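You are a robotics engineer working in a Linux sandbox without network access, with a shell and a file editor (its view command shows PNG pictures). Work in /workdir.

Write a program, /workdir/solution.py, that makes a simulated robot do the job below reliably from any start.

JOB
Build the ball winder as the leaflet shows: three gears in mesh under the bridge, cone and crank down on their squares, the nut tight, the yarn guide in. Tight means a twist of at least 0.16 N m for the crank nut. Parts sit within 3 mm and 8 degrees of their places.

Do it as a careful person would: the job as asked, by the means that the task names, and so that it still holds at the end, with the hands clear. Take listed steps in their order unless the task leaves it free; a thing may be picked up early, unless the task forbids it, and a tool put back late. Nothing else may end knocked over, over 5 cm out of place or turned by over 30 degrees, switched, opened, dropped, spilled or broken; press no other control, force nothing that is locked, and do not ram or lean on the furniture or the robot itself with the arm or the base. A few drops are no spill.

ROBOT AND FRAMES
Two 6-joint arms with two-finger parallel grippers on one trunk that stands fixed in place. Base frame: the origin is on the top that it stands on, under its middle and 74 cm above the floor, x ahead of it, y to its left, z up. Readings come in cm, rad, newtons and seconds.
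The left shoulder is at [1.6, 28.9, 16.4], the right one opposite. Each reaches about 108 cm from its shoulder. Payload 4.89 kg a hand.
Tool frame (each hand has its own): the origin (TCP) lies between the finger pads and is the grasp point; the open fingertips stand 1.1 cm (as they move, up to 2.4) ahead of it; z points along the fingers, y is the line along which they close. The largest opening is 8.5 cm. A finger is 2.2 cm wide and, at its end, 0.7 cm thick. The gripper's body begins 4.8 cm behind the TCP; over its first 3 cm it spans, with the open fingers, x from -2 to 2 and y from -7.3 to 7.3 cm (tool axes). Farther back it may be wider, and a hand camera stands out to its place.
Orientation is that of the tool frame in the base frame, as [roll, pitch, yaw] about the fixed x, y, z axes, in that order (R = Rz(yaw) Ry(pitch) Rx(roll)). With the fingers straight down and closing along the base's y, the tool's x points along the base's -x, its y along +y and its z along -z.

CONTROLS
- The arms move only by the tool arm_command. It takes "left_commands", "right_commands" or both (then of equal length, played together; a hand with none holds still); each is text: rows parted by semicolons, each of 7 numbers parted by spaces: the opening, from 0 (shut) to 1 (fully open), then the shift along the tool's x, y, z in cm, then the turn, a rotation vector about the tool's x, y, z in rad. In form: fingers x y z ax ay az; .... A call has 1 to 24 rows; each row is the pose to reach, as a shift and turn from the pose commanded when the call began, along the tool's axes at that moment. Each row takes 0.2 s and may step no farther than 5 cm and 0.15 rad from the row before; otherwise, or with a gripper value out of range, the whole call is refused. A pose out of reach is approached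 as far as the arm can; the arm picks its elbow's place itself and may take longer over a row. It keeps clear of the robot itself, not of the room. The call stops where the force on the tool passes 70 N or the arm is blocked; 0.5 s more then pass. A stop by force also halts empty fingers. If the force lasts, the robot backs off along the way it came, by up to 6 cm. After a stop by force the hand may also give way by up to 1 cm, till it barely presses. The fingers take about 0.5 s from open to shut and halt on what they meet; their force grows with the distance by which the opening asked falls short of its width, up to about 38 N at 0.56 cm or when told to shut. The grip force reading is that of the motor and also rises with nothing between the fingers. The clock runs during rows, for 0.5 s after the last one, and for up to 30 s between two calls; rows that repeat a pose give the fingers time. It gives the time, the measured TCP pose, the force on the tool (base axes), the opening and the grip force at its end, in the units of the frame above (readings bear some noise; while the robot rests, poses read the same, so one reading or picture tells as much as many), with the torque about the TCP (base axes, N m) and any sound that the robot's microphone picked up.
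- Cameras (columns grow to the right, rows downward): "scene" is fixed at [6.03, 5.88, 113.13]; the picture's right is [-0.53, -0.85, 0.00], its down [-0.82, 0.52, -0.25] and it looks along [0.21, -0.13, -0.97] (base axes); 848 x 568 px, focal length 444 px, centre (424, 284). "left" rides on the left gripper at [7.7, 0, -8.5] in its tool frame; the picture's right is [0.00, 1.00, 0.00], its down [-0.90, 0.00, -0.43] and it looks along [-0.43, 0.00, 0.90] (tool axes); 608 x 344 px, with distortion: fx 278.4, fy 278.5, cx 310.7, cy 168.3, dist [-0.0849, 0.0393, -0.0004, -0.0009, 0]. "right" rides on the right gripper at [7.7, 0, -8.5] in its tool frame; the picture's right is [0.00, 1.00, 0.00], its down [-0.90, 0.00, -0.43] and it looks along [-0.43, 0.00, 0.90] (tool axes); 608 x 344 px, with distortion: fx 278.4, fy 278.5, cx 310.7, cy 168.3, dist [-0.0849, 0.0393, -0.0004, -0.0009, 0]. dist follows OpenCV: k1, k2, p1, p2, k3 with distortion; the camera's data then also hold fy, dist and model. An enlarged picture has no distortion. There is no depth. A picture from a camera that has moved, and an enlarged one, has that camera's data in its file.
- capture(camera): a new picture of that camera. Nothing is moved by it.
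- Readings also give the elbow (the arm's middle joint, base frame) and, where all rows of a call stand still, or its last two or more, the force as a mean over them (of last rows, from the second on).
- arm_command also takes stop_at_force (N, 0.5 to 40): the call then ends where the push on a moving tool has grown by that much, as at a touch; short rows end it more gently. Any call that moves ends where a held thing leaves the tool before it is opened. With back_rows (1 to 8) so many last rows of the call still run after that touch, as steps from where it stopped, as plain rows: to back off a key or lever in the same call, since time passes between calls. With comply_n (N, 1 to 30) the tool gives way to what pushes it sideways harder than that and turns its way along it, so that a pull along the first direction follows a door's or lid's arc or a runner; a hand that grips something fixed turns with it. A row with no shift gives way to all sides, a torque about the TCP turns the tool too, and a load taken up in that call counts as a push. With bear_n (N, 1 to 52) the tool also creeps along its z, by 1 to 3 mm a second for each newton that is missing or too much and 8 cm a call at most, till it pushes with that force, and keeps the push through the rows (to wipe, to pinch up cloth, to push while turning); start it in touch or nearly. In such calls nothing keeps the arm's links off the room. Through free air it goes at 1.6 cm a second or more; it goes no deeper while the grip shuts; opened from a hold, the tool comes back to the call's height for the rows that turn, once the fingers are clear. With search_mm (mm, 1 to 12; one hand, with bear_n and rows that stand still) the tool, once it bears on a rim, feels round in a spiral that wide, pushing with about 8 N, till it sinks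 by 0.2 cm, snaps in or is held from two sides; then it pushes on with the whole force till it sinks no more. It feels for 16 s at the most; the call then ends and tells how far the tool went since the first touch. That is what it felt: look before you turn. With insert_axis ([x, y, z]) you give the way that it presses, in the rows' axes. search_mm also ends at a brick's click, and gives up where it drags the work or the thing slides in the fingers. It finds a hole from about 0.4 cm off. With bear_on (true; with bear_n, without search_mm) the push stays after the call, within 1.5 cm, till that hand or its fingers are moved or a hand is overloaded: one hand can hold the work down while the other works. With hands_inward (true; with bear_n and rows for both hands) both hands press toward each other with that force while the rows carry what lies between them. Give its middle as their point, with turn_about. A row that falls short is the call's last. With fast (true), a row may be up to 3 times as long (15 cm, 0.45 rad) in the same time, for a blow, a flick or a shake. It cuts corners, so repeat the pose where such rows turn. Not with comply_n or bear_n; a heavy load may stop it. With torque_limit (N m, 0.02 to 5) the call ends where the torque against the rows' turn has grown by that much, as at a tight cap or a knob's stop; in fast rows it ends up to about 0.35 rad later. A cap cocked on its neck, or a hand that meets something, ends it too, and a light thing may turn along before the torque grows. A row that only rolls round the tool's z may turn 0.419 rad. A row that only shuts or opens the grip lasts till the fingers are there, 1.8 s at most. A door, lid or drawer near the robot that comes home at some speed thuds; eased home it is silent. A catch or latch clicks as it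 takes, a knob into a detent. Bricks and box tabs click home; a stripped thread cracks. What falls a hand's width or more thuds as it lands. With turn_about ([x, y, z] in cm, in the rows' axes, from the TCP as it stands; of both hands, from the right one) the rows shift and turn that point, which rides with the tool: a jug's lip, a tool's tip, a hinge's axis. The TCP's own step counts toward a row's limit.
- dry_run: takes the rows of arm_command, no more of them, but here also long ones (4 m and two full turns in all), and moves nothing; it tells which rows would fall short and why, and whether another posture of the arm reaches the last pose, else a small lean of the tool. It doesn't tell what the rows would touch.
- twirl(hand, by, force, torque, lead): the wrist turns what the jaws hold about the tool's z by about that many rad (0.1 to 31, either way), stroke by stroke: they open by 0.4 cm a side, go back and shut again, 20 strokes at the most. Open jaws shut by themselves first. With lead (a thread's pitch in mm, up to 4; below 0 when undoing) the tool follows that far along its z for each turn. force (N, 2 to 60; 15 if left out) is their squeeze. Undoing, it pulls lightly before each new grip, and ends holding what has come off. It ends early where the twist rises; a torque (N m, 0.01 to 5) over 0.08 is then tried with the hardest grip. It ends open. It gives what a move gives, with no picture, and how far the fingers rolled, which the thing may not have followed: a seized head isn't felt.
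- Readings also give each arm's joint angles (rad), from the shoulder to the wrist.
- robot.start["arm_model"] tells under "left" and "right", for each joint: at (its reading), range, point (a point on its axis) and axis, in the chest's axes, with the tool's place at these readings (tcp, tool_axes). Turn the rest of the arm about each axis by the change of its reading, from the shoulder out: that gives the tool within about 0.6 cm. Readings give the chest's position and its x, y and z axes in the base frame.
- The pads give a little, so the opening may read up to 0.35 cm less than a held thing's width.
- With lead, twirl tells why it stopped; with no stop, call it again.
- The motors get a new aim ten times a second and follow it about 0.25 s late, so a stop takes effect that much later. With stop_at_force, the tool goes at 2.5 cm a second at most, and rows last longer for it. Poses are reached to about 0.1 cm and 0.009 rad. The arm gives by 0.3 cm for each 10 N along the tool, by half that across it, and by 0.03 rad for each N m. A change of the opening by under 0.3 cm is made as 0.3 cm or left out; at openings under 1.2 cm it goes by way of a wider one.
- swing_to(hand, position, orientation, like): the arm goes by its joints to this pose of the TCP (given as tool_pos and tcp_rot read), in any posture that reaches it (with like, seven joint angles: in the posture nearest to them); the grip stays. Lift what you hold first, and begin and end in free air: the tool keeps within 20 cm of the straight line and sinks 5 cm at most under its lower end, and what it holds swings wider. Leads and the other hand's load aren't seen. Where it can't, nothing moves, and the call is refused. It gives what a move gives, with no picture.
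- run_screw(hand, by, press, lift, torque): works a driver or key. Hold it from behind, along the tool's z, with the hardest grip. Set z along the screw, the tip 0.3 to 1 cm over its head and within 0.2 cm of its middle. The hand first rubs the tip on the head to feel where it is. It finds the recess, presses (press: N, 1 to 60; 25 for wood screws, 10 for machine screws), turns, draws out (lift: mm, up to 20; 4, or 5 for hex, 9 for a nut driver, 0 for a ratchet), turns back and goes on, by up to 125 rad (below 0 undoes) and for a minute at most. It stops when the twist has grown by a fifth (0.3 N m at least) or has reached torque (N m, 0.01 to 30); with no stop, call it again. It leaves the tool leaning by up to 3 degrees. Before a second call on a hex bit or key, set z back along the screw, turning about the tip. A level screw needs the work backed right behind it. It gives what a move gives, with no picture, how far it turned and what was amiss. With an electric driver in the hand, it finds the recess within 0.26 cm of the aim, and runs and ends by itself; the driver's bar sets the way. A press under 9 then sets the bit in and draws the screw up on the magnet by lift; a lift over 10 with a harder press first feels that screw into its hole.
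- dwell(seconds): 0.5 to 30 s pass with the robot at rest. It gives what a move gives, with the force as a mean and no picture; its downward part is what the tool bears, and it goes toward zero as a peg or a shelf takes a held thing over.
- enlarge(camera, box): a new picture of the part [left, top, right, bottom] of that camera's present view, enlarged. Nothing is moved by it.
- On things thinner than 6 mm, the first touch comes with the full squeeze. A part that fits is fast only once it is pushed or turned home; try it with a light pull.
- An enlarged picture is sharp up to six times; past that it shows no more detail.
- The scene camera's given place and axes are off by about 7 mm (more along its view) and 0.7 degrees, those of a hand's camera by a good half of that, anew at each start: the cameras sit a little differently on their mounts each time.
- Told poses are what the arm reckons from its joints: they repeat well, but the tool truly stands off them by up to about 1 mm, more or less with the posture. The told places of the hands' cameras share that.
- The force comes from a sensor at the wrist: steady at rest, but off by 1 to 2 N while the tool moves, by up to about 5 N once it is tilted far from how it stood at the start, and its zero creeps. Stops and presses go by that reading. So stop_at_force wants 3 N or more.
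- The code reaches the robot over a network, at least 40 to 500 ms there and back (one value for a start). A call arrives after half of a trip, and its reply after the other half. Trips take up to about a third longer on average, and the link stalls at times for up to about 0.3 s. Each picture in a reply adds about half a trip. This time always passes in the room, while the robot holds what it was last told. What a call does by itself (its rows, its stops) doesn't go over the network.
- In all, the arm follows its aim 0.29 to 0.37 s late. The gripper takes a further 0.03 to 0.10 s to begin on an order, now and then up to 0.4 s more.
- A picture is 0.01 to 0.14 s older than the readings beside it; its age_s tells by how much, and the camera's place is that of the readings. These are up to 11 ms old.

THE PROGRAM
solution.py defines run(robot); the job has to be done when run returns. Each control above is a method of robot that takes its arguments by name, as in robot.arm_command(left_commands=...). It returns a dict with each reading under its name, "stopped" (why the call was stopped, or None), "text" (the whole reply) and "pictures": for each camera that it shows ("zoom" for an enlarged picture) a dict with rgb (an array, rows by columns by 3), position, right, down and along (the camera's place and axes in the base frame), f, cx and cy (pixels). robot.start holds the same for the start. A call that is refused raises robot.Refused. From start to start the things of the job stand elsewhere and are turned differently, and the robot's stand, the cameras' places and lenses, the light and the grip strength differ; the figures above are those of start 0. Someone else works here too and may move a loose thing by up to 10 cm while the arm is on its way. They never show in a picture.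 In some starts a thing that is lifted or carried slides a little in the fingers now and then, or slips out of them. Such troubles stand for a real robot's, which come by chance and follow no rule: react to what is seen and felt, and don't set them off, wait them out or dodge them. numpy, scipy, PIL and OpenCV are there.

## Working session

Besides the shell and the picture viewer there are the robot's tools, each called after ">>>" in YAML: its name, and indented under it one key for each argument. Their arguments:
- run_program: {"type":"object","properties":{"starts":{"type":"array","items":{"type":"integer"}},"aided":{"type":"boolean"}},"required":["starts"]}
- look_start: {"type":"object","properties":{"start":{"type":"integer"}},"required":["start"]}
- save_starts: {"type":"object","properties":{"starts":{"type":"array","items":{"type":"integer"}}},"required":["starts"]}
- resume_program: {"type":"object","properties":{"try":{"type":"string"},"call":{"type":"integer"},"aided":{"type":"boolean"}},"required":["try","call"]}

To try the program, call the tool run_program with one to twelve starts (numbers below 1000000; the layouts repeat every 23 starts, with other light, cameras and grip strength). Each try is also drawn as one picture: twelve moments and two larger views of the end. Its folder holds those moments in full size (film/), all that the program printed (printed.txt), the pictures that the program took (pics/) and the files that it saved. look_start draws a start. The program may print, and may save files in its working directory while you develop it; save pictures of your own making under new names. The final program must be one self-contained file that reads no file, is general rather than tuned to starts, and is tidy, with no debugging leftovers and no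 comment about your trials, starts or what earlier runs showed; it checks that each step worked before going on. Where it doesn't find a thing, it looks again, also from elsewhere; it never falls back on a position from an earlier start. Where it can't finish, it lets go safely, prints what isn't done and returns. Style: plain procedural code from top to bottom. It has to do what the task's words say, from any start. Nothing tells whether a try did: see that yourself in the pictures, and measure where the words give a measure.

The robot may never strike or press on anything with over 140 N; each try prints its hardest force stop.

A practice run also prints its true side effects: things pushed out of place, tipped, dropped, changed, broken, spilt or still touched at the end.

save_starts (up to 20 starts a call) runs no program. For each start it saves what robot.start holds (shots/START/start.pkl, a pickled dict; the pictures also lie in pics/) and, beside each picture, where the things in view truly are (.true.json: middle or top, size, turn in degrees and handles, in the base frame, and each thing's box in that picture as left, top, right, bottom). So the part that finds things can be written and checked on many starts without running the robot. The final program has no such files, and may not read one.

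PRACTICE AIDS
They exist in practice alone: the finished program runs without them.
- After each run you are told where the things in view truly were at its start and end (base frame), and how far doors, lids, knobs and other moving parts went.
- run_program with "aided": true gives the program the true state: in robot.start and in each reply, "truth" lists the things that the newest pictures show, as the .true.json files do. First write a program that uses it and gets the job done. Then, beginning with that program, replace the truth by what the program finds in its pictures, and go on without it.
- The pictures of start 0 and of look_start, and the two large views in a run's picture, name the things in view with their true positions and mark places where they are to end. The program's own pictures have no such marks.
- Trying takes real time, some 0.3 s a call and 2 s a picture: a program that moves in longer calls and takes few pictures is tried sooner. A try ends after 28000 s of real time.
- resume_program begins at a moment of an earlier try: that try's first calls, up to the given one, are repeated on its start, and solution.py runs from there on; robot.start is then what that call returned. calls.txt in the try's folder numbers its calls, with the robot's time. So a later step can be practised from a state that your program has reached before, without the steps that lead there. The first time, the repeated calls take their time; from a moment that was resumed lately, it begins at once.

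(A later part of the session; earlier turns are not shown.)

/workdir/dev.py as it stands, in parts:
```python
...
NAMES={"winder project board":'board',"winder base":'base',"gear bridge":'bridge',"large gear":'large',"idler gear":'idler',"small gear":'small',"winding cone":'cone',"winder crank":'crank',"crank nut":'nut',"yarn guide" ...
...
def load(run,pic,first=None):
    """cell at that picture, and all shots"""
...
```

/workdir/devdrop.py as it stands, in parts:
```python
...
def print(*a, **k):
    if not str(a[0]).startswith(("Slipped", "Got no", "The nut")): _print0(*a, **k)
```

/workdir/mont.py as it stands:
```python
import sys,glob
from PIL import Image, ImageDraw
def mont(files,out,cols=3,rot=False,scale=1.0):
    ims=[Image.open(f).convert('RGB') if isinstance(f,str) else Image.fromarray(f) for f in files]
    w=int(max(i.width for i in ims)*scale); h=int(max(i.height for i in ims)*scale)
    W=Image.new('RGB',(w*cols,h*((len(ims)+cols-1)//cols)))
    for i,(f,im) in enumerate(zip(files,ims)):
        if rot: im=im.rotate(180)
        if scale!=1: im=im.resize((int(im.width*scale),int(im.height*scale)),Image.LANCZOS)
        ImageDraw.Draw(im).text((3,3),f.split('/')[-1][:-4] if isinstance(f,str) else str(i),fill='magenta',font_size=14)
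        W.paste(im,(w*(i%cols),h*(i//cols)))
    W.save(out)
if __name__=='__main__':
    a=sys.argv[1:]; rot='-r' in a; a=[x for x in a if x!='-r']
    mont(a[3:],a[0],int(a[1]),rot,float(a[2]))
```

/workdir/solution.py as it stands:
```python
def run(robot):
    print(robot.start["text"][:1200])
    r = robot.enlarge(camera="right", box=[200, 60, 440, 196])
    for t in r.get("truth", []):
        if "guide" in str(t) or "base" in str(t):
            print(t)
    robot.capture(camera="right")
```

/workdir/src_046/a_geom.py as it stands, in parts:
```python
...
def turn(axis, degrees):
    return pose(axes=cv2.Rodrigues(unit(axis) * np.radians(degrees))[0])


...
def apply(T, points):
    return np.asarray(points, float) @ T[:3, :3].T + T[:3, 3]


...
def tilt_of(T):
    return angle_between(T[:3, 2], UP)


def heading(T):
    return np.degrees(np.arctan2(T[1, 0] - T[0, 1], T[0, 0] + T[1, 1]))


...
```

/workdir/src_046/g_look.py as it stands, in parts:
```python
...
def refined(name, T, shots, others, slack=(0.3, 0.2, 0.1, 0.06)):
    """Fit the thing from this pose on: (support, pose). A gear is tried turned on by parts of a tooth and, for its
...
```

>>> resume_program:
  try: "046_start1031"
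  call: 349
  aided: true

```text
start 1031: the program ran to its end; ended at 680 s after 2 calls; force stops 0; side effects: bw guide is still touched; picture: runs/048_start1031/film.png
truly, at the start (base frame, cm): large gear middle [20.7, 37.9, 3.3], turned -131.0 degrees; idler gear middle [31.6, 31.6, 2.1], turned 17.0 degrees; small gear middle [41.5, 13.1, 3.3], turned -95.0 degrees; gear bridge middle [34.2, 2.0, 2.2], turned -90.0 degrees; winding cone middle [35.0, -17.6, 4.9], turned -97.0 degrees; winder crank middle [20.0, -19.8, 3.4], turned 2.0 degrees; yarn guide middle [28.7, -29.0, 6.5], turned -90.0 degrees; crank nut middle [23.6, -28.3, 1.9], turned 56.0 degrees; ball winder leaflet middle [58.5, 2.0, 13.3], turned -90.0 degrees; winder project board middle [30.7, 2.0, 1.4], turned -90.0 degrees
truly, at the end (base frame, cm): large gear middle [22.7, 8.2, 4.7], turned -180.0 degrees; idler gear middle [22.7, 1.8, 3.5], turned -19.0 degrees; gear bridge middle [22.6, 3.8, 5.4], turned -89.0 degrees; winding cone middle [22.7, -2.5, 9.9], turned -72.0 degrees; winder crank middle [20.3, 8.2, 8.0], turned 180.0 degrees; yarn guide middle [22.5, -9.2, 9.0], turned 1.0 degrees; crank nut middle [22.6, 8.2, 8.1], turned 11.0 degrees; winder base middle [22.7, 2.0, 4.7], turned -90.0 degrees; winder project board middle [30.7, 2.0, 1.4], turned -90.0 degrees; ball winder leaflet middle [58.5, 2.0, 13.3], turned -90.0 degrees
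time: 679.4
left_tool_pos: [47.99, 34.95, 41.97]
left_tcp_rot: [3.138, 0.0, 3.136]
left_ft_force: [0.9, -0.4, 0.3]
left_moment: [0.04, 0.11, -0.03]
left_width: 8.49
left_grasp_force: 0.2
left_joint angles: [-0.152, -0.187, 0.0, 1.552, 1.365, 1.574, -0.157]
left_elbow: [-1.69, 40.1, 58.19]
right_tool_pos: [22.28, -9.22, 11.49]
right_tcp_rot: [3.137, 0.035, -3.124]
right_ft_force: [-2.3, -2.1, 18.3]
right_moment: [-0.23, 0.11, 0.02]
right_width: 1.2
right_grasp_force: 28.3
right_joint angles: [0.749, -0.201, 0.0, 2.388, 2.218, 1.59, 0.731]
right_elbow: [-0.69, -47.21, 58.09]
right joints allow a turn about the tool's z of: [2.269, -3.665]
chest position: [0.02, 0.02, 16.41]
chest axes: [[1.0, 0.0, 0.0001], [0.0, 1.0, -0.0001], [-0.0001, 0.0001, 1.0]]
{'name': 'yarn guide', 'centre': [22.5, -9.2, 9.0], 'size': [2.1, 1.2, 10.4], 'yaw': 1.0, 'tilt': 7, 'foot_top_z': [3.7, 14.3]}
{'name': 'winder base', 'centre': [22.7, 2.0, 4.7], 'size': [26.0, 9.6, 7.6], 'yaw': -90.0, 'tilt': 0, 'foot_top_z': [0.9, 8.5]}
```

```bash
cd /workdir && cp final_046.py solution.py && python3 - <<'E'
import glob
for d in sorted(glob.glob('runs/04[0-6]_start*')):
    L=[l.split() for l in open(d+'/calls.txt') if l[0].isdigit()]
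    t=[float(l[1]) for l in L]
    long=[(int(L[i][0]),round(t[i]),round(t[i]-t[i-1],1)) for i in range(1,len(L)) if L[i][3]=='arm_command' and t[i]-t[i-1]>9]
    print(d[5:],len(L),long) if long else None
E
cat devtail.py | head -120; cat devdrop.py | head -60; cat ev.sh
```

```text
040_start116 339 [(321, 710, 17.2)]
040_start118 358 [(217, 326, 18.1)]
040_start119 408 [(399, 756, 18.3)]
040_start121 321 [(312, 614, 18.1)]
042_start135 374 [(365, 741, 16.9)]
044_start146 823 [(777, 1499, 9.5)]
044_start149 683 [(643, 1440, 13.0)]
045_start1020 330 [(321, 603, 9.2)]
046_start1026 350 [(267, 437, 16.7)]
046_start1031 429 [(348, 677, 17.3)]


# ---- development only
import pickle, time as _time, traceback as _tb
_LOG, _NOTES, _PICS = [], [], []
np.set_printoptions(suppress=True, linewidth=170, precision=2)
_DEPTH = [0]
def _say(*a):
    _NOTES.append("  " * _DEPTH[0] + " ".join(str(x) for x in a))
    if globals().get("_ECHO"): print(_NOTES[-1], flush=True)
def _p(T):
    return "(%.2f %.2f %.2f h%.1f t%.1f)" % (*T[:3, 3], heading(T) if T[2, 2] > 0 else heading(T @ turn((0, 1, 0), 180)), tilt_of(T) if T[2, 2] > -0.3 else 180 - tilt_of(T))
def _f(x):
    if isinstance(x, np.ndarray) and x.shape == (4, 4): return _p(x)
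    if isinstance(x, dict):
        if "robot" in x: return ""
        if "rgb" in x: return "pic%s" % x.get("n")
        if "ready" in x and "direct" in x: return "plan[%s direct=%s cost=%.1f w=%.1f/%.1f G=%s]" % (x["hand"], x["direct"], x["cost"], x["opening"], x["wide"], _p(x["pose"]))
        return "{}"
    if isinstance(x, (list, tuple)): return "[" + " ".join(_f(y) for y in x[:4]) + "]" if not (len(x) and isinstance(x[0], np.ndarray) and x[0].shape[1:] == (4,) and x[0].shape != (4, 4)) else ""
    if isinstance(x, (float, np.floating)): return "%.2f" % x
    return str(x)
class _Rec:
    def __init__(s, robot):
        s.r = robot; s.start = robot.start; s.Refused = robot.Refused; s.n = 0; s.t = 0
        _LOG.append(("start", {}, dict(robot.start)))
    def __getattr__(s, name):
        f = getattr(s.r, name)
        def call(**kw):
            s.n += 1
            try:
                out = f(**kw)
            except s.Refused as e:
                _LOG.append((name, kw, ("refused", str(e)))); _say("REFUSED", name, e); raise
            _LOG.append((name, kw, dict(out))); s.t = out.get("time", s.t)
            h = "left" if "left_commands" in kw or kw.get("hand") == "left" else "right"
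            if name == "dry_run":
                if "short" in out["text"]: _say("dry:", out["text"][:150].replace("\n", " "))
            elif name in ("twirl", "arm_command") and (out.get("stopped") or len(kw) > 1):
                _say("#%d t=%.0f %s %s" % (s.n, s.t, name, {k: v for k, v in kw.items() if "commands" not in k}), out[h + "_tool_pos"], "F", out[h + "_ft_force"], "M", out[h + "_moment"], "w", out[h + "_width"], "|", (out.get("stopped") or "").replace("stopped in ", "")[:75],
                     [l for l in out["text"].split("\n") if not l.startswith(("left", "right", "time", "chest")) and "stopped" not in l])
            return out
        return call
def _trace(name, after=None, nest=True):
    f = globals().get(name)
    if f is None: return
    def g(*a, **k):
        args = " ".join(_f(x) for x in a)
        if nest: _say(">", name, args, "#%d t=%.0f" % (_R[0].n, _R[0].t))
        _DEPTH[0] += nest; t = _time.process_time()
        try: out = f(*a, **k)
        finally: _DEPTH[0] -= nest
        t = _time.process_time() - t
        _say("<" if nest else "=", name, "" if nest else args, "->", _f(out), after(out, *a) if after else "", "(%.0fs)" % t if t > 3 else "")
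        return out
    globals()[name] = g
_take = take
def take(cell, hand, *a, **k):
    s = _take(cell, hand, *a, **k); s["n"] = len(_PICS)
    _PICS.append(dict(call=_R[0].n, shot={k: v for k, v in s.items() if k not in ("lab", "rgb")}, at=dict(cell["at"]), held=dict(cell["held"]), done=list(cell["done"]), mount=dict(cell["mount"]), what=a[:1]))
    return s
for _n in ("do_step", "look_for", "close_in", "take_hold", "lift", "fit_part", "put_down", "sits_right", "tighten", "lose", "push_home", "twist_on_nut"): _trace(_n)
for _n in ("locate", "find_board"): _trace(_n, nest=False)
_trace("calibrate", lambda o, c, h: "%s base %s" % (to_vector(c["mount"][h]).round(4).tolist(), _p(c["at"]["base"])), False)
_trace("follow_base", lambda o, c, s: "%s sup %.2f" % (_p(c["at"]["base"]), edge_support(SHAPES["base"], c["at"]["base"], s, sight_blocks(c, s, "base"))), False)
_trace("sightings", nest=False)
_trace("follow_crank", lambda o, c, s: _p(c["at"]["crank"]), False)
for _n in ("search_near", "confirm", "nudge"): _trace(_n)
def _tr(name):
    full = dict(bridge="gear bridge", cone="winding cone", crank="winder crank", nut="crank nut", guide="yarn guide").get(name, name + " gear")
    for e in _LOG[::-1][:6]:
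        for t in (isinstance(e[2], dict) and e[2].get("truth")) or []:
            if t["name"] == full: return "true %s yaw %s" % (t["centre"], t["yaw"])
_trace("follow_gear", lambda o, c, n: "%s %s" % (_p(c["at"][n]), _tr(n)))
_trace("is_seated", lambda o, c, n, *a: "off %s" % (to_vector(inv(nearest_seat(c, n, c["at"][n])) @ c["at"][n]) * (1, 1, 1, 57, 57, 57)).round(2), False)
_route = route
def route(cell, hand, goal, width, then=()):
    t = _time.process_time(); path = _route(cell, hand, goal, width, then); t = _time.process_time() - t
    if path is None: _say("ROUTE none", hand, _p(cell["aim"][hand]), _p(goal), "%.1fs" % t)
    else:
        g = np.array([hand_gaps(cell, hand, T, width) for T in [cell["aim"][hand], *in_steps(cell["aim"][hand], path, 1.5, 0.1)]])
        if g.min() < 1.2 or t > 3: _say("ROUTE tight %.2f" % g.min(), (["table", "mast", "bracket", "foot", "foot", "leaflet", "cloths"][:len(cell["furniture"])] + list(cell["at"]))[g.min(0).argmin()], "ends %.2f %.2f" % (g[0].min(), g[-1].min()), "%.1fs" % t)
    return path
_lsq = least_squares
def least_squares(*a, **k):
    out = _lsq(*a, **k); _say("cal rms %.2f" % np.sqrt(np.mean(out.fun ** 2)), ["%.2f" % edge_support(SHAPES["base"], k["args"][0] if 0 else shift(*out.x[6:8]) @ k["args"][0] @ spin(out.x[8]), [dict(s[0], pose=s[0]["told"] @ from_vector(out.x))]) for s in k["args"][1]]); return out
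_refined = refined
def refined(name, T, shots, *a, **k):
    out = _refined(name, T, shots, *a, **k)
    if _tb.extract_stack()[-2].name not in ("locate", "calibrate"):
        _say("refined", name, _f(shots), "%.2f" % out[0], _p(out[1]), "by", (apply(out[1], SHAPES[name]["middle"]) - apply(T, SHAPES[name]["middle"])), np.degrees(to_vector(out[1] @ inv(T))[3:]))
    return out
_run = run
_R = []
def run(robot):
    t0 = _time.process_time(); _R.append(_Rec(robot))
    if "_ST" in globals(): _LOG[0] = ("start", {}, dict(_ST["start"], **_ST["now"]))
    try:
        _run(_R[0])
    except Exception:
        _say(_tb.format_exc()); print(_tb.format_exc()[-400:])
    finally:
        print("cpu %.0f s, pictures %d" % (_time.process_time() - t0, len(_PICS)))
        for e in _LOG:
            if isinstance(e[2], dict) and e[0] == "enlarge": e[2]["pictures"] = {"zoom": dict(e[2]["pictures"]["zoom"])}
        pickle.dump(_LOG, open("log.pkl", "wb")); pickle.dump(_PICS, open("shots.pkl", "wb")); open("notes.txt", "w").write("\n".join(_NOTES) + "\n")


# ---- development only: forced drops
_SALT, _CHANCE = 3, 0.5
_DROP = dict(armed=False, rng=None, count={})
_fit_part0, _move0, _do_step0 = fit_part, move, do_step
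def fit_part(cell, name, plan):
    if _DROP["rng"] is None:
        _DROP["rng"] = np.random.default_rng([_SALT, int(cell["robot"].start["pictures"]["left"]["rgb"].sum())])
    _DROP["armed"] = _DROP["rng"].random() < _CHANCE and _DROP["count"].get(name, 0) < 2
    try: return _fit_part0(cell, name, plan)
    finally: _DROP["armed"] = False
def move(cell, hand, goals, width=None, length=4.6, **options):
    if not (_DROP["armed"] and hand in cell["held"] and not options):
        return _move0(cell, hand, goals, width, length, **options)
    _DROP["armed"] = False; name = cell["held"][hand][0]; _DROP["count"][name] = _DROP["count"].get(name, 0) + 1
    steps = in_steps(cell["aim"][hand], goals, length)
    dist = np.cumsum([0.01 + np.linalg.norm(a[:2, 3] - b[:2, 3]) for a, b in zip([cell["aim"][hand]] + steps, steps)])
    k = int(np.searchsorted(dist, dist[-1] * min(0.9999, 1.1 * _DROP["rng"].random() ** 0.7)))
    if k > 12: _move0(cell, hand, steps[:k - 12], None, length); steps, k = steps[k - 12:], 12
    steps = (steps + [steps[-1]] * 5)[:k + 4]
    rows = as_rows(cell["aim"][hand], steps)[1:]
    w = cell["now"][hand + "_width"] + 1.5
    text = ";".join(as_commands(hand, [r], 0.0 if i < max(0, k - 1) else w)[hand + "_commands"] for i, r in enumerate(rows))
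    take_reply(cell, hand, cell["robot"].arm_command(**{hand + "_commands": text}))
    _move0(cell, hand, [cell["aim"][hand]], 0.0)
    cell["robot"].dwell(seconds=1.5)
    _say("DROP", name, "from", steps[k][:3, 3], "truth", _true(cell, name, hand))
    cell["now"] = dict(cell["now"], stopped="dev drop")
    return False
def do_step(cell, name):
    try: ok = _do_step0(cell, name)
    except Exception:
        _say(_tb.format_exc()); print(_tb.format_exc()[-200:]); ok = False
    if not ok:
        print("FAILED", name)
    return ok
_look_for0 = look_for
def look_for(cell, name):
    import time
    if time.process_time() > 1100 or cell["now"]["time"] > 3200: _say("CAP"); print("CAP"); return None
    return _look_for0(cell, name)

def _true(cell, name, hand="left"):
    full = dict(bridge="gear bridge", cone="winding cone", crank="winder crank", nut="crank nut", guide="yarn guide").get(name, name + " gear")
    for cam in (hand, "scene", OTHER[hand]):
        for t in cell["robot"].capture(camera=cam).get("truth") or []:
            if t["name"] == full: return "%s tilt %s yaw %s" % (t["centre"], t["tilt"], t["yaw"])
_print0 = print
def print(*a, **k):
    if not str(a[0]).startswith(("Slipped", "Got no", "The nut")): _print0(*a, **k)
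#!/bin/bash
# ev.sh RUN: events per start
for d in runs/$1_start*; do echo -n "${d#runs/}: "; grep -E "^> do_step|< put_down|< lose|take_hold  -> False|fit_part  -> False|push_home  -> False|sits_right  -> False|twist_on_nut  ->|close_in  -> None|look_for  -> None|= sightings.*pic[0-9][0-9]|Traceback|search_mm" $d/notes.txt | sed -E 's/^> do_step +([a-z]{2}).*/[\1]/; s/.*put_down.*/pd/; s/.*< lose.*/LOSE/; s/.*take_hold.*/TH!/; s/.*fit_part.*/FIT!/; s/.*push_home.*/PUSH!/; s/.*sits_right.*/SIT!/; s/.*twist_on_nut +-> ([-0-9.]+).*/\1/; s/.*close_in.*/CI!/; s/.*look_for.*/LF!/; s/.*= sightings.*/sv/; s/.*search_mm.*/srch/' | tr '\n' ' ' | sed -E 's/^(sv )*//; s/(\[..\] )+(\[..\] )/\2/g'; echo; done
```

```bash
cd /workdir && sed -n '/do_step  guide/,$p' runs/042_start135/notes.txt | cut -c1-260; for d in runs/042_start*; do echo ${d#runs/}; sed -n '/do_step  guide/,$p' $d/notes.txt | sed -n '/> fit_part/,/< fit_part/p' | grep -E "refined guide" | cut -c1-150; done
```

```text
> do_step  guide #345 t=695
  > look_for  guide #345 t=695
    > confirm  guide (28.69 -29.72 1.30 h90.0 t0.0) #345 t=695
      = locate  guide [pic76] (28.69 -29.72 1.30 h90.0 t0.0) -> [0.60 (28.71 -29.04 1.08 h90.3 t0.3)]  
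    < confirm  -> [pic76]  
  < look_for  -> [pic76]  
  > close_in  guide [pic76] False #349 t=699
    refined guide [pic77] 0.43 (28.77 -29.17 1.22 h90.1 t0.6) by [ 0.03 -0.1   0.13] [-0.39 -0.29 -0.22]
    refined guide [pic76 pic77] 0.50 (28.76 -29.00 1.12 h89.8 t0.0) by [-0.    0.11 -0.1 ] [ 0.61  0.06 -0.3 ]
  < close_in  -> plan[right direct=True cost=1.6 w=3.0/5.2 G=(0.00 -0.00 8.65 h180.0 t0.0)]  
  = is_seated  guide -> False off [ -6.22  19.77  -1.3    0.44   0.5  -89.18] 
  > take_hold  guide plan[right direct=True cost=1.6 w=3.0/5.2 G=(0.00 -0.00 8.65 h180.0 t0.0)] #353 t=707
    #355 t=710 arm_command {'stop_at_force': 8} [28.72, -29.08, 9.91] F [0.2, -0.1, 0.3] M [0.02, 0.04, 0.02] w 3.04 |  []
  < take_hold  -> True  
  > lift  guide plan[right direct=True cost=1.6 w=3.0/5.2 G=(0.00 -0.00 8.65 h180.0 t0.0)] #356 t=712
  < lift  -> True  
  > fit_part  guide plan[right direct=True cost=1.6 w=3.0/5.2 G=(0.00 -0.00 8.65 h180.0 t0.0)] #357 t=714
    = follow_base  [pic78] -> True (22.80 1.88 -0.02 h-0.2 t0.0) sup 0.74 
    refined guide [pic79] 0.50 (22.46 -9.44 5.32 h179.3 t0.5) by [-0.21 -0.09  0.14] [ 0.1   0.45 -0.24]
    > push_home  right guide (22.77 -9.35 2.52 h179.8 t0.0) #362 t=718
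      #364 t=724 arm_command {'comply_n': 2, 'stop_at_force': 18} [22.99, -9.23, 11.36] F [-1.9, -0.1, 13.6] M [0.01, 0.24, 0.02] w 1.2 |  []
      #365 t=741 arm_command {'bear_n': 25, 'search_mm': 3, 'insert_axis': [-0.0, 0.0016, 1.0]} [22.81, -9.27, 11.05] F [-0.4, 0.1, 8.1] M [0.01, 0.05, 0.01] w 1.2 |  ['the right tool went since the first touch: [-0.16, -0.03, -0.29]']
      #366 t=742 arm_command {'comply_n': 2, 'stop_at_force': 18} [22.82, -9.28, 11.05] F [-1.8, 0.3, 17.1] M [0.01, 0.17, 0.05] w 1.2 |  []
    < push_home  -> True  
  < fit_part  -> True  
  > sits_right  right guide #368 t=745
    = follow_base  [pic80] -> True (22.79 1.88 -0.02 h-0.2 t0.0) sup 0.75 
    refined guide [pic81] 0.56 (22.77 -9.33 2.58 h-179.7 t0.6) by [0.1  0.02 0.05] [-0.14 -1.02  0.43]
    = is_seated  guide -> True off [-0.02 -0.02  0.06 -0.05  0.56  0.55] 
  < sits_right  -> True  
< do_step  -> True  
042_start119
    refined guide [pic74] 0.40 (22.67 -9.16 4.89 h-178.9 t2.0) by [ 0.07  0.06 -0.15] [-0.11  2.18  0.82]
    refined guide [pic74] 0.43 (22.29 -9.14 4.86 h-178.6 t6.8) by [-0.68  0.06  0.85] [ 0.25 -4.99  1.08]
    refined guide [pic74] 0.50 (22.27 -9.14 4.95 h-178.8 t6.2) by [-0.29  0.06  0.47] [ 0.13 -1.62  0.89]
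    refined guide [pic74] 0.52 (22.57 -9.15 5.02 h-179.0 t3.6) by [-0.26  0.06  0.37] [-0.02 -0.27  0.71]
042_start128
    refined guide [pic67] 0.59 (27.80 -14.08 5.27 h178.7 t0.6) by [-0.04  0.09  0.18] [-0.18 -0.52 -1.32]
042_start129
    refined guide [pic73] 0.58 (22.61 -9.37 5.24 h179.9 t0.8) by [-0.11 -0.02  0.13] [ 0.27 -0.84 -0.3 ]
042_start130
    refined guide [pic74] 0.57 (22.55 -9.26 5.65 h179.1 t1.2) by [-0.2  -0.    0.44] [-0.05 -1.11 -0.77]
042_start131
    refined guide [pic67] 0.68 (27.44 -9.36 5.41 h-177.9 t1.0) by [-0.18 -0.01  0.28] [ 0.17 -0.86  0.54]
042_start132
    refined guide [pic67] 0.62 (22.79 -9.33 5.51 h179.8 t1.5) by [-0.06 -0.    0.28] [-0.11 -1.54  0.01]
042_start133
    refined guide [pic79] 0.65 (27.56 -9.25 5.35 h-179.2 t0.7) by [-0.14 -0.03  0.26] [ 0.26 -1.    0.35]
042_start134
    refined guide [pic74] 0.58 (22.70 -9.14 5.32 h-179.9 t0.4) by [-0.06  0.08  0.16] [-0.14 -0.43 -0.48]
042_start135
    refined guide [pic79] 0.50 (22.46 -9.44 5.32 h179.3 t0.5) by [-0.21 -0.09  0.14] [ 0.1   0.45 -0.24]
042_start136
    refined guide [pic75] 0.60 (23.00 -9.17 5.10 h-179.8 t1.2) by [0.1  0.04 0.01] [-0.26 -1.01  0.58]
042_start137
    refined guide [pic85] 0.57 (27.29 -14.43 5.67 h179.5 t1.1) by [-0.32 -0.05  0.45] [ 0.16 -1.2  -0.55]
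042_start138
    refined guide [pic75] 0.59 (27.84 -14.12 5.53 h178.9 t1.4) by [-0.17  0.03  0.41] [-0.28 -1.08 -0.76]
```

```bash
cd /workdir && cat dev.py | head -60; ls runs/042_start135 runs/044_start146; ls -d runs/*/log.pkl | cut -d/ -f2 | cut -d_ -f1 | uniq -c
```

```text
import pickle,glob,time,sys,json,os
for f in sorted(glob.glob('/workdir/src/*.py')): exec(compile(open(f).read(),f,'exec'))
from mont import mont
np.set_printoptions(suppress=True,linewidth=170,precision=3)
def draw(s,items,scale=1,others=(),rot=True):
    im=cv2.resize(s['rgb'],None,fx=scale,fy=scale,interpolation=cv2.INTER_CUBIC)
    for name,T in items:
        p,t,w=visible_edges(SHAPES[name],T,s,others)
        if not len(p): continue
        for u,v in (project(s,apply(T,p))+0.5)*scale-0.5:
            cv2.circle(im,(int(u*16),int(v*16)),10,(0,255,0) if name not in('base','board') else (255,0,255),-1,cv2.LINE_AA,4)
    return im[::-1,::-1].copy() if rot else im
NAMES={"winder project board":'board',"winder base":'base',"gear bridge":'bridge',"large gear":'large',"idler gear":'idler',"small gear":'small',"winding cone":'cone',"winder crank":'crank',"crank nut":'nut',"yarn guide":'guide'}
def truth_of(L,upto=None):
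    T={}
    for n,kw,o in L[:upto]:
        if isinstance(o,dict) and o.get('truth'):
            t=o['truth']; t=t['things'] if isinstance(t,dict) else t
            for x in t:
                if x['name'] in NAMES: T[NAMES[x['name']]]=x
    return T
class _NoRobot:
    class Refused(Exception): pass
    def dry_run(s,**k): return dict(text="every row is in reach")
def load(run,pic,first=None):
    """cell at that picture, and all shots"""
    L=pickle.load(open(run+'/log.pkl','rb')); PP=pickle.load(open(run+'/shots.pkl','rb')); P=PP[pic]
    start=L[0][2]
    zs=[o['pictures']['zoom'] for n,kw,o in L if n=='enlarge']
    shots=[]
    for p,z in zip(PP,zs):
        s=dict(p['shot']); s['rgb']=z['rgb']; shots.append(s)
    k=[i for i,e in enumerate(L) if e[0]=='enlarge'][pic]
    now=[o for nm,kw,o in L[:k+1] if isinstance(o,dict) and 'left_tool_pos' in o][-1]
    width={h:now[h+'_width'] for h in HANDS}
    r=_NoRobot(); r.start=start
    cell=dict(robot=r,now=now,moved=False,lost=False,at=P['at'],held=P['held'],done=P['done'],mount=P['mount'],width=width,arm={h:read_arm(start,h) for h in HANDS},**P.get('extra',{}))
    cell["aim"], cell["furniture"] = {hand: tool_pose(cell, hand) for hand in HANDS}, furniture(cell)
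    cell["parked"] = {hand: balls_of(arm, joints_for(arm, parking(hand))) for hand, arm in cell["arm"].items()}; cell["tried"]=[]
    class Lazy(list):
        def __getitem__(s,i):
            x=list.__getitem__(s,i)
            if isinstance(x,dict) and 'lab' not in x: x['lab']=cv2.GaussianBlur(cv2.cvtColor(x["rgb"].astype(np.float32)/255,cv2.COLOR_RGB2Lab),(0,0),0.8)
            return x
    return cell,Lazy(shots),L,PP
from scipy.spatial import cKDTree
def fit_dims(build,dims,free,T,shots,cams=None,fitcam=False,reaches=(10,6,4,3),fixpose=(),per_shot=False,verbose=True):
    """joint fit of named dims, pose and (optionally) a shared camera correction"""
    dims=dict(dims); D=np.eye(4) if cams is None else cams
    for reach in reaches:
      for it in range(2):
        shape=build(dims); A=[];B=[]
        var=[build({**dims,k:dims[k]+0.004}) for k in free]
        centre=apply(T,shape['middle'])
        for si,s in enumerate(shots):
            s['pose']=s['told']@D@s.get('own',np.eye(4))
            e=visible_edges(shape,T,s)
            if len(e[0])<5: continue
            P=apply(T,e[0]); across,off,clear=match_edges(s,P,e[1]@T[:3,:3].T,reach)
            w=np.sqrt(e[2]*clear/(1+(off/(0.35*reach))**2))
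runs/042_start135:
calls.txt
film
film.png
log.pkl
notes.txt
pics
printed.txt
shots.pkl
solution.py

runs/044_start146:
calls.txt
film
film.png
log.pkl
notes.txt
pics
printed.txt
shots.pkl
solution.py
     12 009
      1 010
      1 011
      1 012
      3 013
      1 014
      1 015
      1 016
      1 017
      1 018
      1 019
      1 020
      1 021
      6 022
      6 023
     10 024
      6 025
     12 026
      8 027
     10 028
     10 030
      8 031
      6 032
      1 033
      1 034
      1 035
      1 036
      8 037
      8 038
      4 039
      1 041
     12 042
      8 044
```

```bash
cd /workdir && cat > gg.py <<'E'
from dev import *
out=[]
for run in sorted(glob.glob('runs/0[2-4]*_start*')):
    if not os.path.exists(run+'/shots.pkl') or run[5:8]<'026': continue
    try:
        PP=pickle.load(open(run+'/shots.pkl','rb')); L=pickle.load(open(run+'/log.pkl','rb'))
    except Exception as e: continue
    zs=[o for n,kw,o in L if n=='enlarge']
    for k,(P,o) in enumerate(zip(PP,zs)):
        h=P['shot']['hand']
        if h in P['held'] and P['what'] and P['what'][0]==P['held'][h][0]:
            name,grip=P['held'][h]
            tr=[t for t in o.get('truth') or [] if NAMES.get(t['name'])==name]
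            if tr and name=='guide':
                s=dict(P['shot']); s['rgb']=o['pictures']['zoom']['rgb']
                out.append(dict(run=run[5:],k=k,shot=s,name=name,grip=grip,truth=tr[0]))
pickle.dump(out,open('gg.pkl','wb')); print(len(out))
E
python3 gg.py; cat > gg2.py <<'E'
from dev import *
D=pickle.load(open('gg.pkl','rb'))
sh=SHAPES['guide']
for d in D:
    s=d['shot']; s['lab']=cv2.GaussianBlur(cv2.cvtColor(s["rgb"].astype(np.float32)/255,cv2.COLOR_RGB2Lab),(0,0),0.8)
    T0=s['tool']@d['grip']
    if tilt_of(T0)>10: continue
    sup,T=refined('guide',T0,[s],(),(0.15,0.1,0.05))
    c=np.array(d['truth']['centre'])
    print(d['run'],d['k'],'lean %2.0f yaw %4.0f'%(180-tilt_of(s['tool']),heading(s['tool']@turn((0,1,0),180))),'true tilt',d['truth']['tilt'],'prior',(apply(T0,sh['middle'])-c).round(2),'t%.1f'%tilt_of(T0),'fit %.2f'%sup,(apply(T,sh['middle'])-c).round(2),'t%.1f'%tilt_of(T),'foot',(T-T0)[:3,3].round(2))
E
python3 gg2.py
```

```text
119
026_start31 61 lean  0 yaw    0 true tilt 1 prior [-0.03  0.05 -0.1 ] t0.3 fit 0.50 [ 0.11  0.07 -0.35] t2.9 foot [-0.11 -0.02 -0.25]
026_start32 68 lean  0 yaw   -0 true tilt 0 prior [-0.09 -0.02 -0.13] t0.2 fit 0.58 [-0.    0.05 -0.07] t0.6 foot [0.16 0.04 0.06]
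026_start36 58 lean  0 yaw    1 true tilt 0 prior [ 0.05 -0.04 -0.1 ] t0.1 fit 0.60 [-0.21 -0.08  0.26] t1.2 foot [-0.14 -0.04  0.36]
026_start38 63 lean  0 yaw    0 true tilt 0 prior [-0.11  0.04 -0.08] t0.1 fit 0.55 [-0.05  0.11 -0.08] t0.6 foot [0.1  0.07 0.  ]
026_start40 58 lean  0 yaw    1 true tilt 0 prior [ 0.15  0.03 -0.16] t0.2 fit 0.55 [ 0.09 -0.01  0.05] t1.5 foot [ 0.05 -0.08  0.21]
026_start42 75 lean  0 yaw    0 true tilt 0 prior [-0.08  0.06 -0.06] t0.2 fit 0.55 [-0.13  0.13  0.07] t1.2 foot [0.07 0.05 0.13]
026_start45 63 lean  0 yaw    0 true tilt 0 prior [-0.06  0.04  0.1 ] t0.1 fit 0.61 [-0.05  0.09  0.08] t0.4 foot [ 0.04  0.04 -0.02]
026_start47 71 lean  0 yaw   -0 true tilt 0 prior [ 0.01  0.05 -0.08] t0.2 fit 0.57 [0.01 0.1  0.06] t1.0 foot [0.08 0.05 0.14]
026_start51 71 lean  0 yaw    0 true tilt 1 prior [ 0.04  0.01 -0.1 ] t0.1 fit 0.66 [-0.07 -0.08  0.04] t0.3 foot [-0.08 -0.08  0.14]
026_start53 63 lean  0 yaw    0 true tilt 0 prior [ 0.01 -0.06 -0.19] t0.2 fit 0.64 [-0.11 -0.01  0.01] t0.5 foot [-0.1   0.06  0.2 ]
026_start55 65 lean  0 yaw    0 true tilt 0 prior [-0.08  0.04 -0.17] t0.1 fit 0.22 [-0.2   0.15 -0.1 ] t2.0 foot [-0.22  0.27  0.07]
026_start55 67 lean  4 yaw    4 true tilt 5 prior [ 0.21  0.12 -1.26] t0.0 fit 0.32 [-0.1   0.14 -0.73] t1.6 foot [-0.19 -0.04  0.53]
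026_start55 69 lean  1 yaw    1 true tilt 1 prior [ 0.14  0.13 -0.2 ] t0.2 fit 0.58 [ 0.17  0.15 -0.18] t0.2 foot [0.04 0.02 0.02]
027_start35 161 lean  0 yaw    1 true tilt 0 prior [ 0.07 -0.1  -0.01] t0.2 fit 0.67 [-0.08 -0.11  0.13] t0.6 foot [-0.1  -0.    0.14]
027_start47 91 lean  0 yaw   -0 true tilt 0 prior [ 0.07  0.01 -0.1 ] t0.3 fit 0.65 [-0.08  0.03  0.17] t1.1 foot [-0.05  0.02  0.27]
027_start63 146 lean  0 yaw    1 true tilt 1 prior [ 0.03  0.01 -0.04] t0.4 fit 0.66 [-0.1   0.04  0.13] t0.8 foot [-0.08  0.04  0.17]
028_start66 77 lean  0 yaw    0 true tilt 0 prior [ 0.01  0.02 -0.04] t0.4 fit 0.60 [-0.07 -0.01  0.18] t1.5 foot [ 0.01 -0.05  0.22]
028_start67 65 lean  0 yaw    0 true tilt 1 prior [ 0.01  0.03 -0.09] t0.4 fit 0.55 [-0.14 -0.03  0.05] t0.5 foot [-0.14 -0.07  0.14]
028_start68 84 lean  0 yaw    0 true tilt 2 prior [ 0.11 -0.02 -0.2 ] t0.2 fit 0.48 [ 0.15  0.04 -0.21] t0.6 foot [ 0.02  0.09 -0.01]
028_start70 64 lean  0 yaw    1 true tilt 0 prior [-0.13 -0.04 -0.07] t0.2 fit 0.55 [-0.1   0.08  0.03] t1.2 foot [0.13 0.12 0.1 ]
028_start71 60 lean  0 yaw    0 true tilt 1 prior [ 0.1   0.04 -0.05] t0.1 fit 0.65 [-0.12 -0.05  0.12] t0.5 foot [-0.16 -0.11  0.17]
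028_start73 66 lean  0 yaw    1 true tilt 0 prior [-0.14 -0.01 -0.13] t0.4 fit 0.61 [-0.09  0.03 -0.03] t1.0 foot [0.15 0.03 0.1 ]
028_start74 84 lean  0 yaw    0 true tilt 2 prior [ 0.21  0.06 -0.08] t0.1 fit 0.55 [-0.04 -0.01  0.18] t0.3 foot [-0.27 -0.07  0.26]
028_start76 72 lean  0 yaw   -0 true tilt 1 prior [ 0.03  0.03 -0.09] t0.2 fit 0.64 [-0.1  -0.02  0.06] t0.5 foot [-0.17 -0.03  0.15]
028_start79 71 lean  0 yaw   -0 true tilt 1 prior [-0.16  0.06  0.09] t0.1 fit 0.63 [-0.11  0.11  0.08] t0.2 foot [ 0.07  0.05 -0.02]
028_start80 70 lean  0 yaw    0 true tilt 0 prior [-0.1   0.06 -0.2 ] t0.1 fit 0.60 [-0.16  0.02 -0.08] t0.7 foot [ 0.01 -0.06  0.12]
030_start81 72 lean  0 yaw    1 true tilt 0 prior [-0.08 -0.   -0.02] t0.2 fit 0.68 [-0.13 -0.01  0.19] t2.0 foot [ 0.12 -0.02  0.22]
030_start82 61 lean  0 yaw   -0 true tilt 2 prior [ 0.13 -0.01 -0.09] t0.2 fit 0.61 [ 0.06 -0.06  0.04] t0.5 foot [-0.11 -0.06  0.13]
030_start84 62 lean  0 yaw    0 true tilt 0 prior [ 0.06 -0.08 -0.11] t0.1 fit 0.64 [-0.1  -0.07  0.23] t1.7 foot [-0.02  0.01  0.35]
030_start85 60 lean  0 yaw    0 true tilt 0 prior [ 0.08 -0.02 -0.09] t0.2 fit 0.62 [0.02 0.08 0.01] t0.6 foot [-0.02  0.12  0.1 ]
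030_start86 63 lean  0 yaw   -0 true tilt 1 prior [ 0.09  0.04 -0.12] t0.3 fit 0.62 [-0.13  0.02  0.12] t0.2 foot [-0.21 -0.03  0.24]
030_start87 58 lean  0 yaw    1 true tilt 0 prior [ 0.08 -0.07 -0.18] t0.4 fit 0.58 [ 0.04 -0.16 -0.05] t0.9 foot [ 0.03 -0.1   0.13]
030_start88 65 lean  0 yaw    0 true tilt 0 prior [ 0.13 -0.03 -0.19] t0.3 fit 0.57 [-0.1  -0.12  0.17] t1.3 foot [-0.14 -0.11  0.36]
030_start89 68 lean  0 yaw    0 true tilt 0 prior [ 0.04 -0.01 -0.08] t0.4 fit 0.64 [-0.1  -0.03  0.1 ] t0.8 foot [-0.1  -0.01  0.18]
030_start90 102 lean 30 yaw   90 true tilt 3 prior [ 0.09 -0.01 -0.12] t0.1 fit 0.51 [ 0.12 -0.27  0.01] t1.3 foot [ 0.   -0.14  0.13]
031_start83 68 lean  0 yaw    0 true tilt 0 prior [ 0.12  0.04 -0.02] t0.1 fit 0.58 [0.02 0.02 0.07] t0.7 foot [-0.04  0.    0.09]
031_start90 81 lean 30 yaw   90 true tilt 2 prior [ 0.05 -0.13  0.04] t0.4 fit 0.68 [ 0.06 -0.   -0.04] t1.0 foot [ 0.02  0.07 -0.08]
031_start91 70 lean  0 yaw    1 true tilt 1 prior [ 0.11 -0.05 -0.26] t0.4 fit 0.61 [-0.2  -0.02  0.06] t0.8 foot [-0.26  0.03  0.32]
031_start92 67 lean  0 yaw   -0 true tilt 1 prior [-0.03 -0.   -0.05] t0.4 fit 0.64 [-0.12  0.1   0.1 ] t0.2 foot [-0.11  0.1   0.15]
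031_start93 62 lean  0 yaw    0 true tilt 0 prior [-0.02  0.07 -0.03] t0.3 fit 0.61 [0.   0.06 0.14] t1.2 foot [ 0.12 -0.02  0.17]
031_start94 62 lean  0 yaw    1 true tilt 0 prior [-0.05 -0.   -0.14] t0.2 fit 0.67 [-0.18  0.02  0.01] t0.7 foot [-0.07  0.04  0.15]
031_start95 65 lean  0 yaw    0 true tilt 0 prior [-0.01  0.05 -0.16] t0.2 fit 0.60 [-0.16  0.09  0.21] t1.7 foot [0.02 0.03 0.38]
031_start96 71 lean  0 yaw    0 true tilt 1 prior [-0.08  0.03 -0.19] t0.1 fit 0.51 [-0.12  0.12  0.01] t0.4 foot [-0.01  0.07  0.2 ]
032_start100 82 lean 30 yaw   91 true tilt 1 prior [ 0.11 -0.14 -0.12] t0.2 fit 0.48 [ 0.05 -0.02 -0.12] t2.6 foot [-0.05 -0.12  0.  ]
032_start102 133 lean  0 yaw    1 true tilt 1 prior [0.08 0.02 0.07] t0.2 fit 0.55 [-0.09  0.01  0.25] t0.3 foot [-0.17 -0.03  0.18]
032_start99 131 lean  0 yaw    1 true tilt 0 prior [ 0.06  0.05 -0.12] t0.0 fit 0.62 [0.03 0.03 0.06] t1.1 foot [ 0.07 -0.05  0.18]
033_start98 25 lean 30 yaw   91 true tilt 1 prior [-0.08 -0.18  0.31] t0.3 fit 0.39 [-0.06 -0.31  0.27] t0.2 foot [ 0.02 -0.16 -0.04]
035_start3 14 lean  1 yaw   89 true tilt 0 prior [ 0.04  0.2  -0.26] t0.9 fit 0.49 [-0.02  0.12 -0.1 ] t1.0 foot [-0.06 -0.09  0.16]
036_start3 13 lean  0 yaw  -90 true tilt 0 prior [ 0.   -0.09 -0.31] t0.4 fit 0.43 [-0.04  0.01 -0.11] t1.0 foot [-0.05  0.03  0.2 ]
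037_start103 74 lean  0 yaw   -1 true tilt 0 prior [ 0.12  0.03 -0.23] t0.2 fit 0.60 [-0.1   0.03  0.21] t1.6 foot [-0.1  -0.01  0.45]
037_start104 73 lean  0 yaw    1 true tilt 1 prior [-0.04 -0.01 -0.16] t0.1 fit 0.55 [-0.03  0.02  0.05] t0.9 foot [0.09 0.01 0.21]
037_start105 67 lean  0 yaw    0 true tilt 1 prior [ 0.24  0.02 -0.28] t0.2 fit 0.59 [-0.16 -0.02  0.2 ] t1.2 foot [-0.29 -0.04  0.48]
037_start106 75 lean  0 yaw    1 true tilt 0 prior [ 0.15  0.05 -0.17] t0.1 fit 0.66 [-0.03  0.07  0.06] t0.3 foot [-0.16 -0.01  0.23]
037_start107 68 lean  0 yaw    1 true tilt 0 prior [-0.03  0.03 -0.01] t0.2 fit 0.66 [-0.11  0.03  0.23] t1.6 foot [ 0.04 -0.04  0.25]
037_start108 66 lean  0 yaw   -0 true tilt 1 prior [ 0.13  0.02 -0.21] t0.4 fit 0.61 [-0.17 -0.03  0.2 ] t1.2 foot [-0.22 -0.06  0.41]
037_start109 72 lean  0 yaw    0 true tilt 1 prior [ 0.05  0.02 -0.15] t0.3 fit 0.59 [ 0.08  0.11 -0.04] t0.5 foot [0.07 0.06 0.11]
037_start110 69 lean  0 yaw   -0 true tilt 1 prior [ 0.08 -0.02 -0.18] t0.2 fit 0.59 [-0.23 -0.01  0.22] t1.2 foot [-0.21  0.02  0.4 ]
038_start112 116 lean  0 yaw    1 true tilt 0 prior [-0.05 -0.01 -0.03] t0.3 fit 0.63 [-0.11  0.02  0.19] t1.6 foot [0.05 0.03 0.22]
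038_start115 122 lean 40 yaw   90 true tilt 0 prior [-0.03  0.03  0.02] t0.2 fit 0.57 [-0.12  0.05 -0.01] t1.0 foot [-0.04  0.1  -0.03]
038_start97 79 lean  0 yaw    0 true tilt 0 prior [-0.14 -0.06 -0.03] t0.3 fit 0.51 [-0.09  0.01  0.08] t1.2 foot [0.15 0.05 0.11]
038_start99 119 lean 30 yaw   90 true tilt 1 prior [ 0.06 -0.12  0.03] t0.4 fit 0.68 [ 0.11 -0.   -0.03] t0.7 foot [ 0.07  0.1  -0.06]
039_start102 104 lean  0 yaw    0 true tilt 1 prior [ 0.09  0.05 -0.05] t0.2 fit 0.60 [-0.11  0.02  0.2 ] t0.9 foot [-0.12 -0.03  0.25]
039_start111 141 lean 30 yaw   91 true tilt 0 prior [-0.07 -0.08 -0.  ] t0.2 fit 0.62 [-0.03 -0.05  0.01] t0.5 foot [0.06 0.05 0.02]
039_start113 124 lean  0 yaw   -0 true tilt 1 prior [ 0.07  0.06 -0.23] t0.2 fit 0.56 [ 0.15  0.12 -0.13] t0.2 foot [0.09 0.05 0.1 ]
039_start114 92 lean  0 yaw   -0 true tilt 0 prior [-0.   -0.02 -0.05] t0.0 fit 0.67 [-0.09  0.04  0.03] t0.6 foot [-0.04  0.03  0.08]
041_start119 83 lean 30 yaw   95 true tilt 0 prior [ 0.05 -0.07  0.14] t0.3 fit 0.69 [0.04 0.02 0.03] t0.7 foot [-0.02  0.12 -0.1 ]
042_start119 74 lean  0 yaw    0 true tilt 0 prior [-0.11  0.02 -0.25] t0.3 fit 0.40 [-0.04  0.07 -0.4 ] t2.0 foot [-0.13  0.05 -0.14]
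042_start128 67 lean  0 yaw    0 true tilt 1 prior [ 0.09 -0.05 -0.29] t0.0 fit 0.59 [ 0.05  0.04 -0.11] t0.6 foot [0.01 0.08 0.18]
042_start129 73 lean  0 yaw    0 true tilt 0 prior [-0.06  0.05 -0.07] t0.2 fit 0.58 [-0.17  0.03  0.06] t0.8 foot [-0.03  0.    0.13]
042_start130 74 lean  0 yaw   -0 true tilt 1 prior [ 0.05  0.04 -0.27] t0.1 fit 0.57 [-0.16  0.03  0.17] t1.2 foot [-0.1  -0.01  0.44]
042_start131 67 lean  0 yaw    2 true tilt 0 prior [ 0.03 -0.07 -0.15] t0.1 fit 0.68 [-0.15 -0.08  0.13] t1.0 foot [-0.1   0.01  0.28]
042_start132 67 lean  0 yaw   -0 true tilt 0 prior [-0.09 -0.02 -0.05] t0.1 fit 0.62 [-0.15 -0.03  0.23] t1.5 foot [ 0.08 -0.01  0.28]
042_start133 79 lean  0 yaw    0 true tilt 0 prior [ 0.03 -0.04 -0.2 ] t0.3 fit 0.65 [-0.11 -0.07  0.06] t0.7 foot [-0.05 -0.01  0.27]
042_start134 74 lean  0 yaw    1 true tilt 1 prior [ 0.02 -0.01 -0.12] t0.0 fit 0.58 [-0.04  0.07  0.04] t0.4 foot [-0.02  0.06  0.16]
042_start135 79 lean  0 yaw   -0 true tilt 1 prior [0.11 0.02 0.2 ] t0.2 fit 0.50 [-0.1  -0.07  0.34] t0.5 foot [-0.25 -0.08  0.14]
042_start136 75 lean  0 yaw   -0 true tilt 1 prior [ 0.01  0.05 -0.09] t0.3 fit 0.60 [ 0.11  0.09 -0.08] t1.2 foot [0.19 0.01 0.01]
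042_start137 85 lean  0 yaw    0 true tilt 1 prior [ 0.1  -0.01 -0.26] t0.2 fit 0.57 [-0.21 -0.06  0.19] t1.1 foot [-0.21 -0.04  0.45]
042_start138 75 lean  0 yaw   -0 true tilt 0 prior [ 0.19  0.07 -0.27] t0.3 fit 0.59 [0.01 0.1  0.14] t1.4 foot [-0.08  0.01  0.42]
044_start139 97 lean  0 yaw    0 true tilt 0 prior [-0.04  0.01 -0.06] t0.1 fit 0.64 [-0.01  0.09  0.02] t1.5 foot [0.16 0.06 0.09]
044_start141 130 lean 30 yaw   90 true tilt 1 prior [-0.03 -0.07  0.1 ] t0.2 fit 0.67 [ 0.03  0.08 -0.02] t0.8 foot [ 0.08  0.2  -0.12]
044_start142 104 lean 30 yaw   91 true tilt 1 prior [ 0.06 -0.1   0.11] t0.2 fit 0.67 [ 0.02 -0.09  0.04] t0.5 foot [-0.   -0.02 -0.06]
044_start145 93 lean 30 yaw   91 true tilt 0 prior [-0.02 -0.03  0.06] t0.2 fit 0.64 [-0.01 -0.09  0.02] t1.1 foot [ 0.05  0.03 -0.03]
044_start146 148 lean  0 yaw    0 true tilt 1 prior [0.09 0.01 0.06] t0.3 fit 0.61 [0.07 0.09 0.08] t0.4 foot [-0.01  0.07  0.02]
044_start149 120 lean 50 yaw   90 true tilt 2 prior [-0.04 -0.29  0.03] t0.5 fit 0.67 [0.03 0.02 0.06] t4.4 foot [ 0.07 -0.13  0.05]
044_start149 121 lean 55 yaw   88 true tilt 2 prior [0.08 0.02 0.06] t0.2 fit 0.70 [ 0.06  0.04 -0.06] t3.7 foot [-0.01  0.37 -0.11]
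044_start149 126 lean 40 yaw   91 true tilt 2 prior [-0.01 -0.09  0.01] t0.2 fit 0.65 [ 0.06 -0.03  0.01] t3.0 foot [0.05 0.3  0.01]
044_start153 147 lean 30 yaw   91 true tilt 0 prior [-0.06 -0.07  0.07] t0.1 fit 0.72 [-0.01  0.08  0.02] t0.7 foot [ 0.1   0.16 -0.05]
044_start158 114 lean 30 yaw   91 true tilt 1 prior [ 0.   -0.07  0.18] t0.2 fit 0.64 [-0.03  0.04  0.05] t0.7 foot [ 0.    0.14 -0.13]
```

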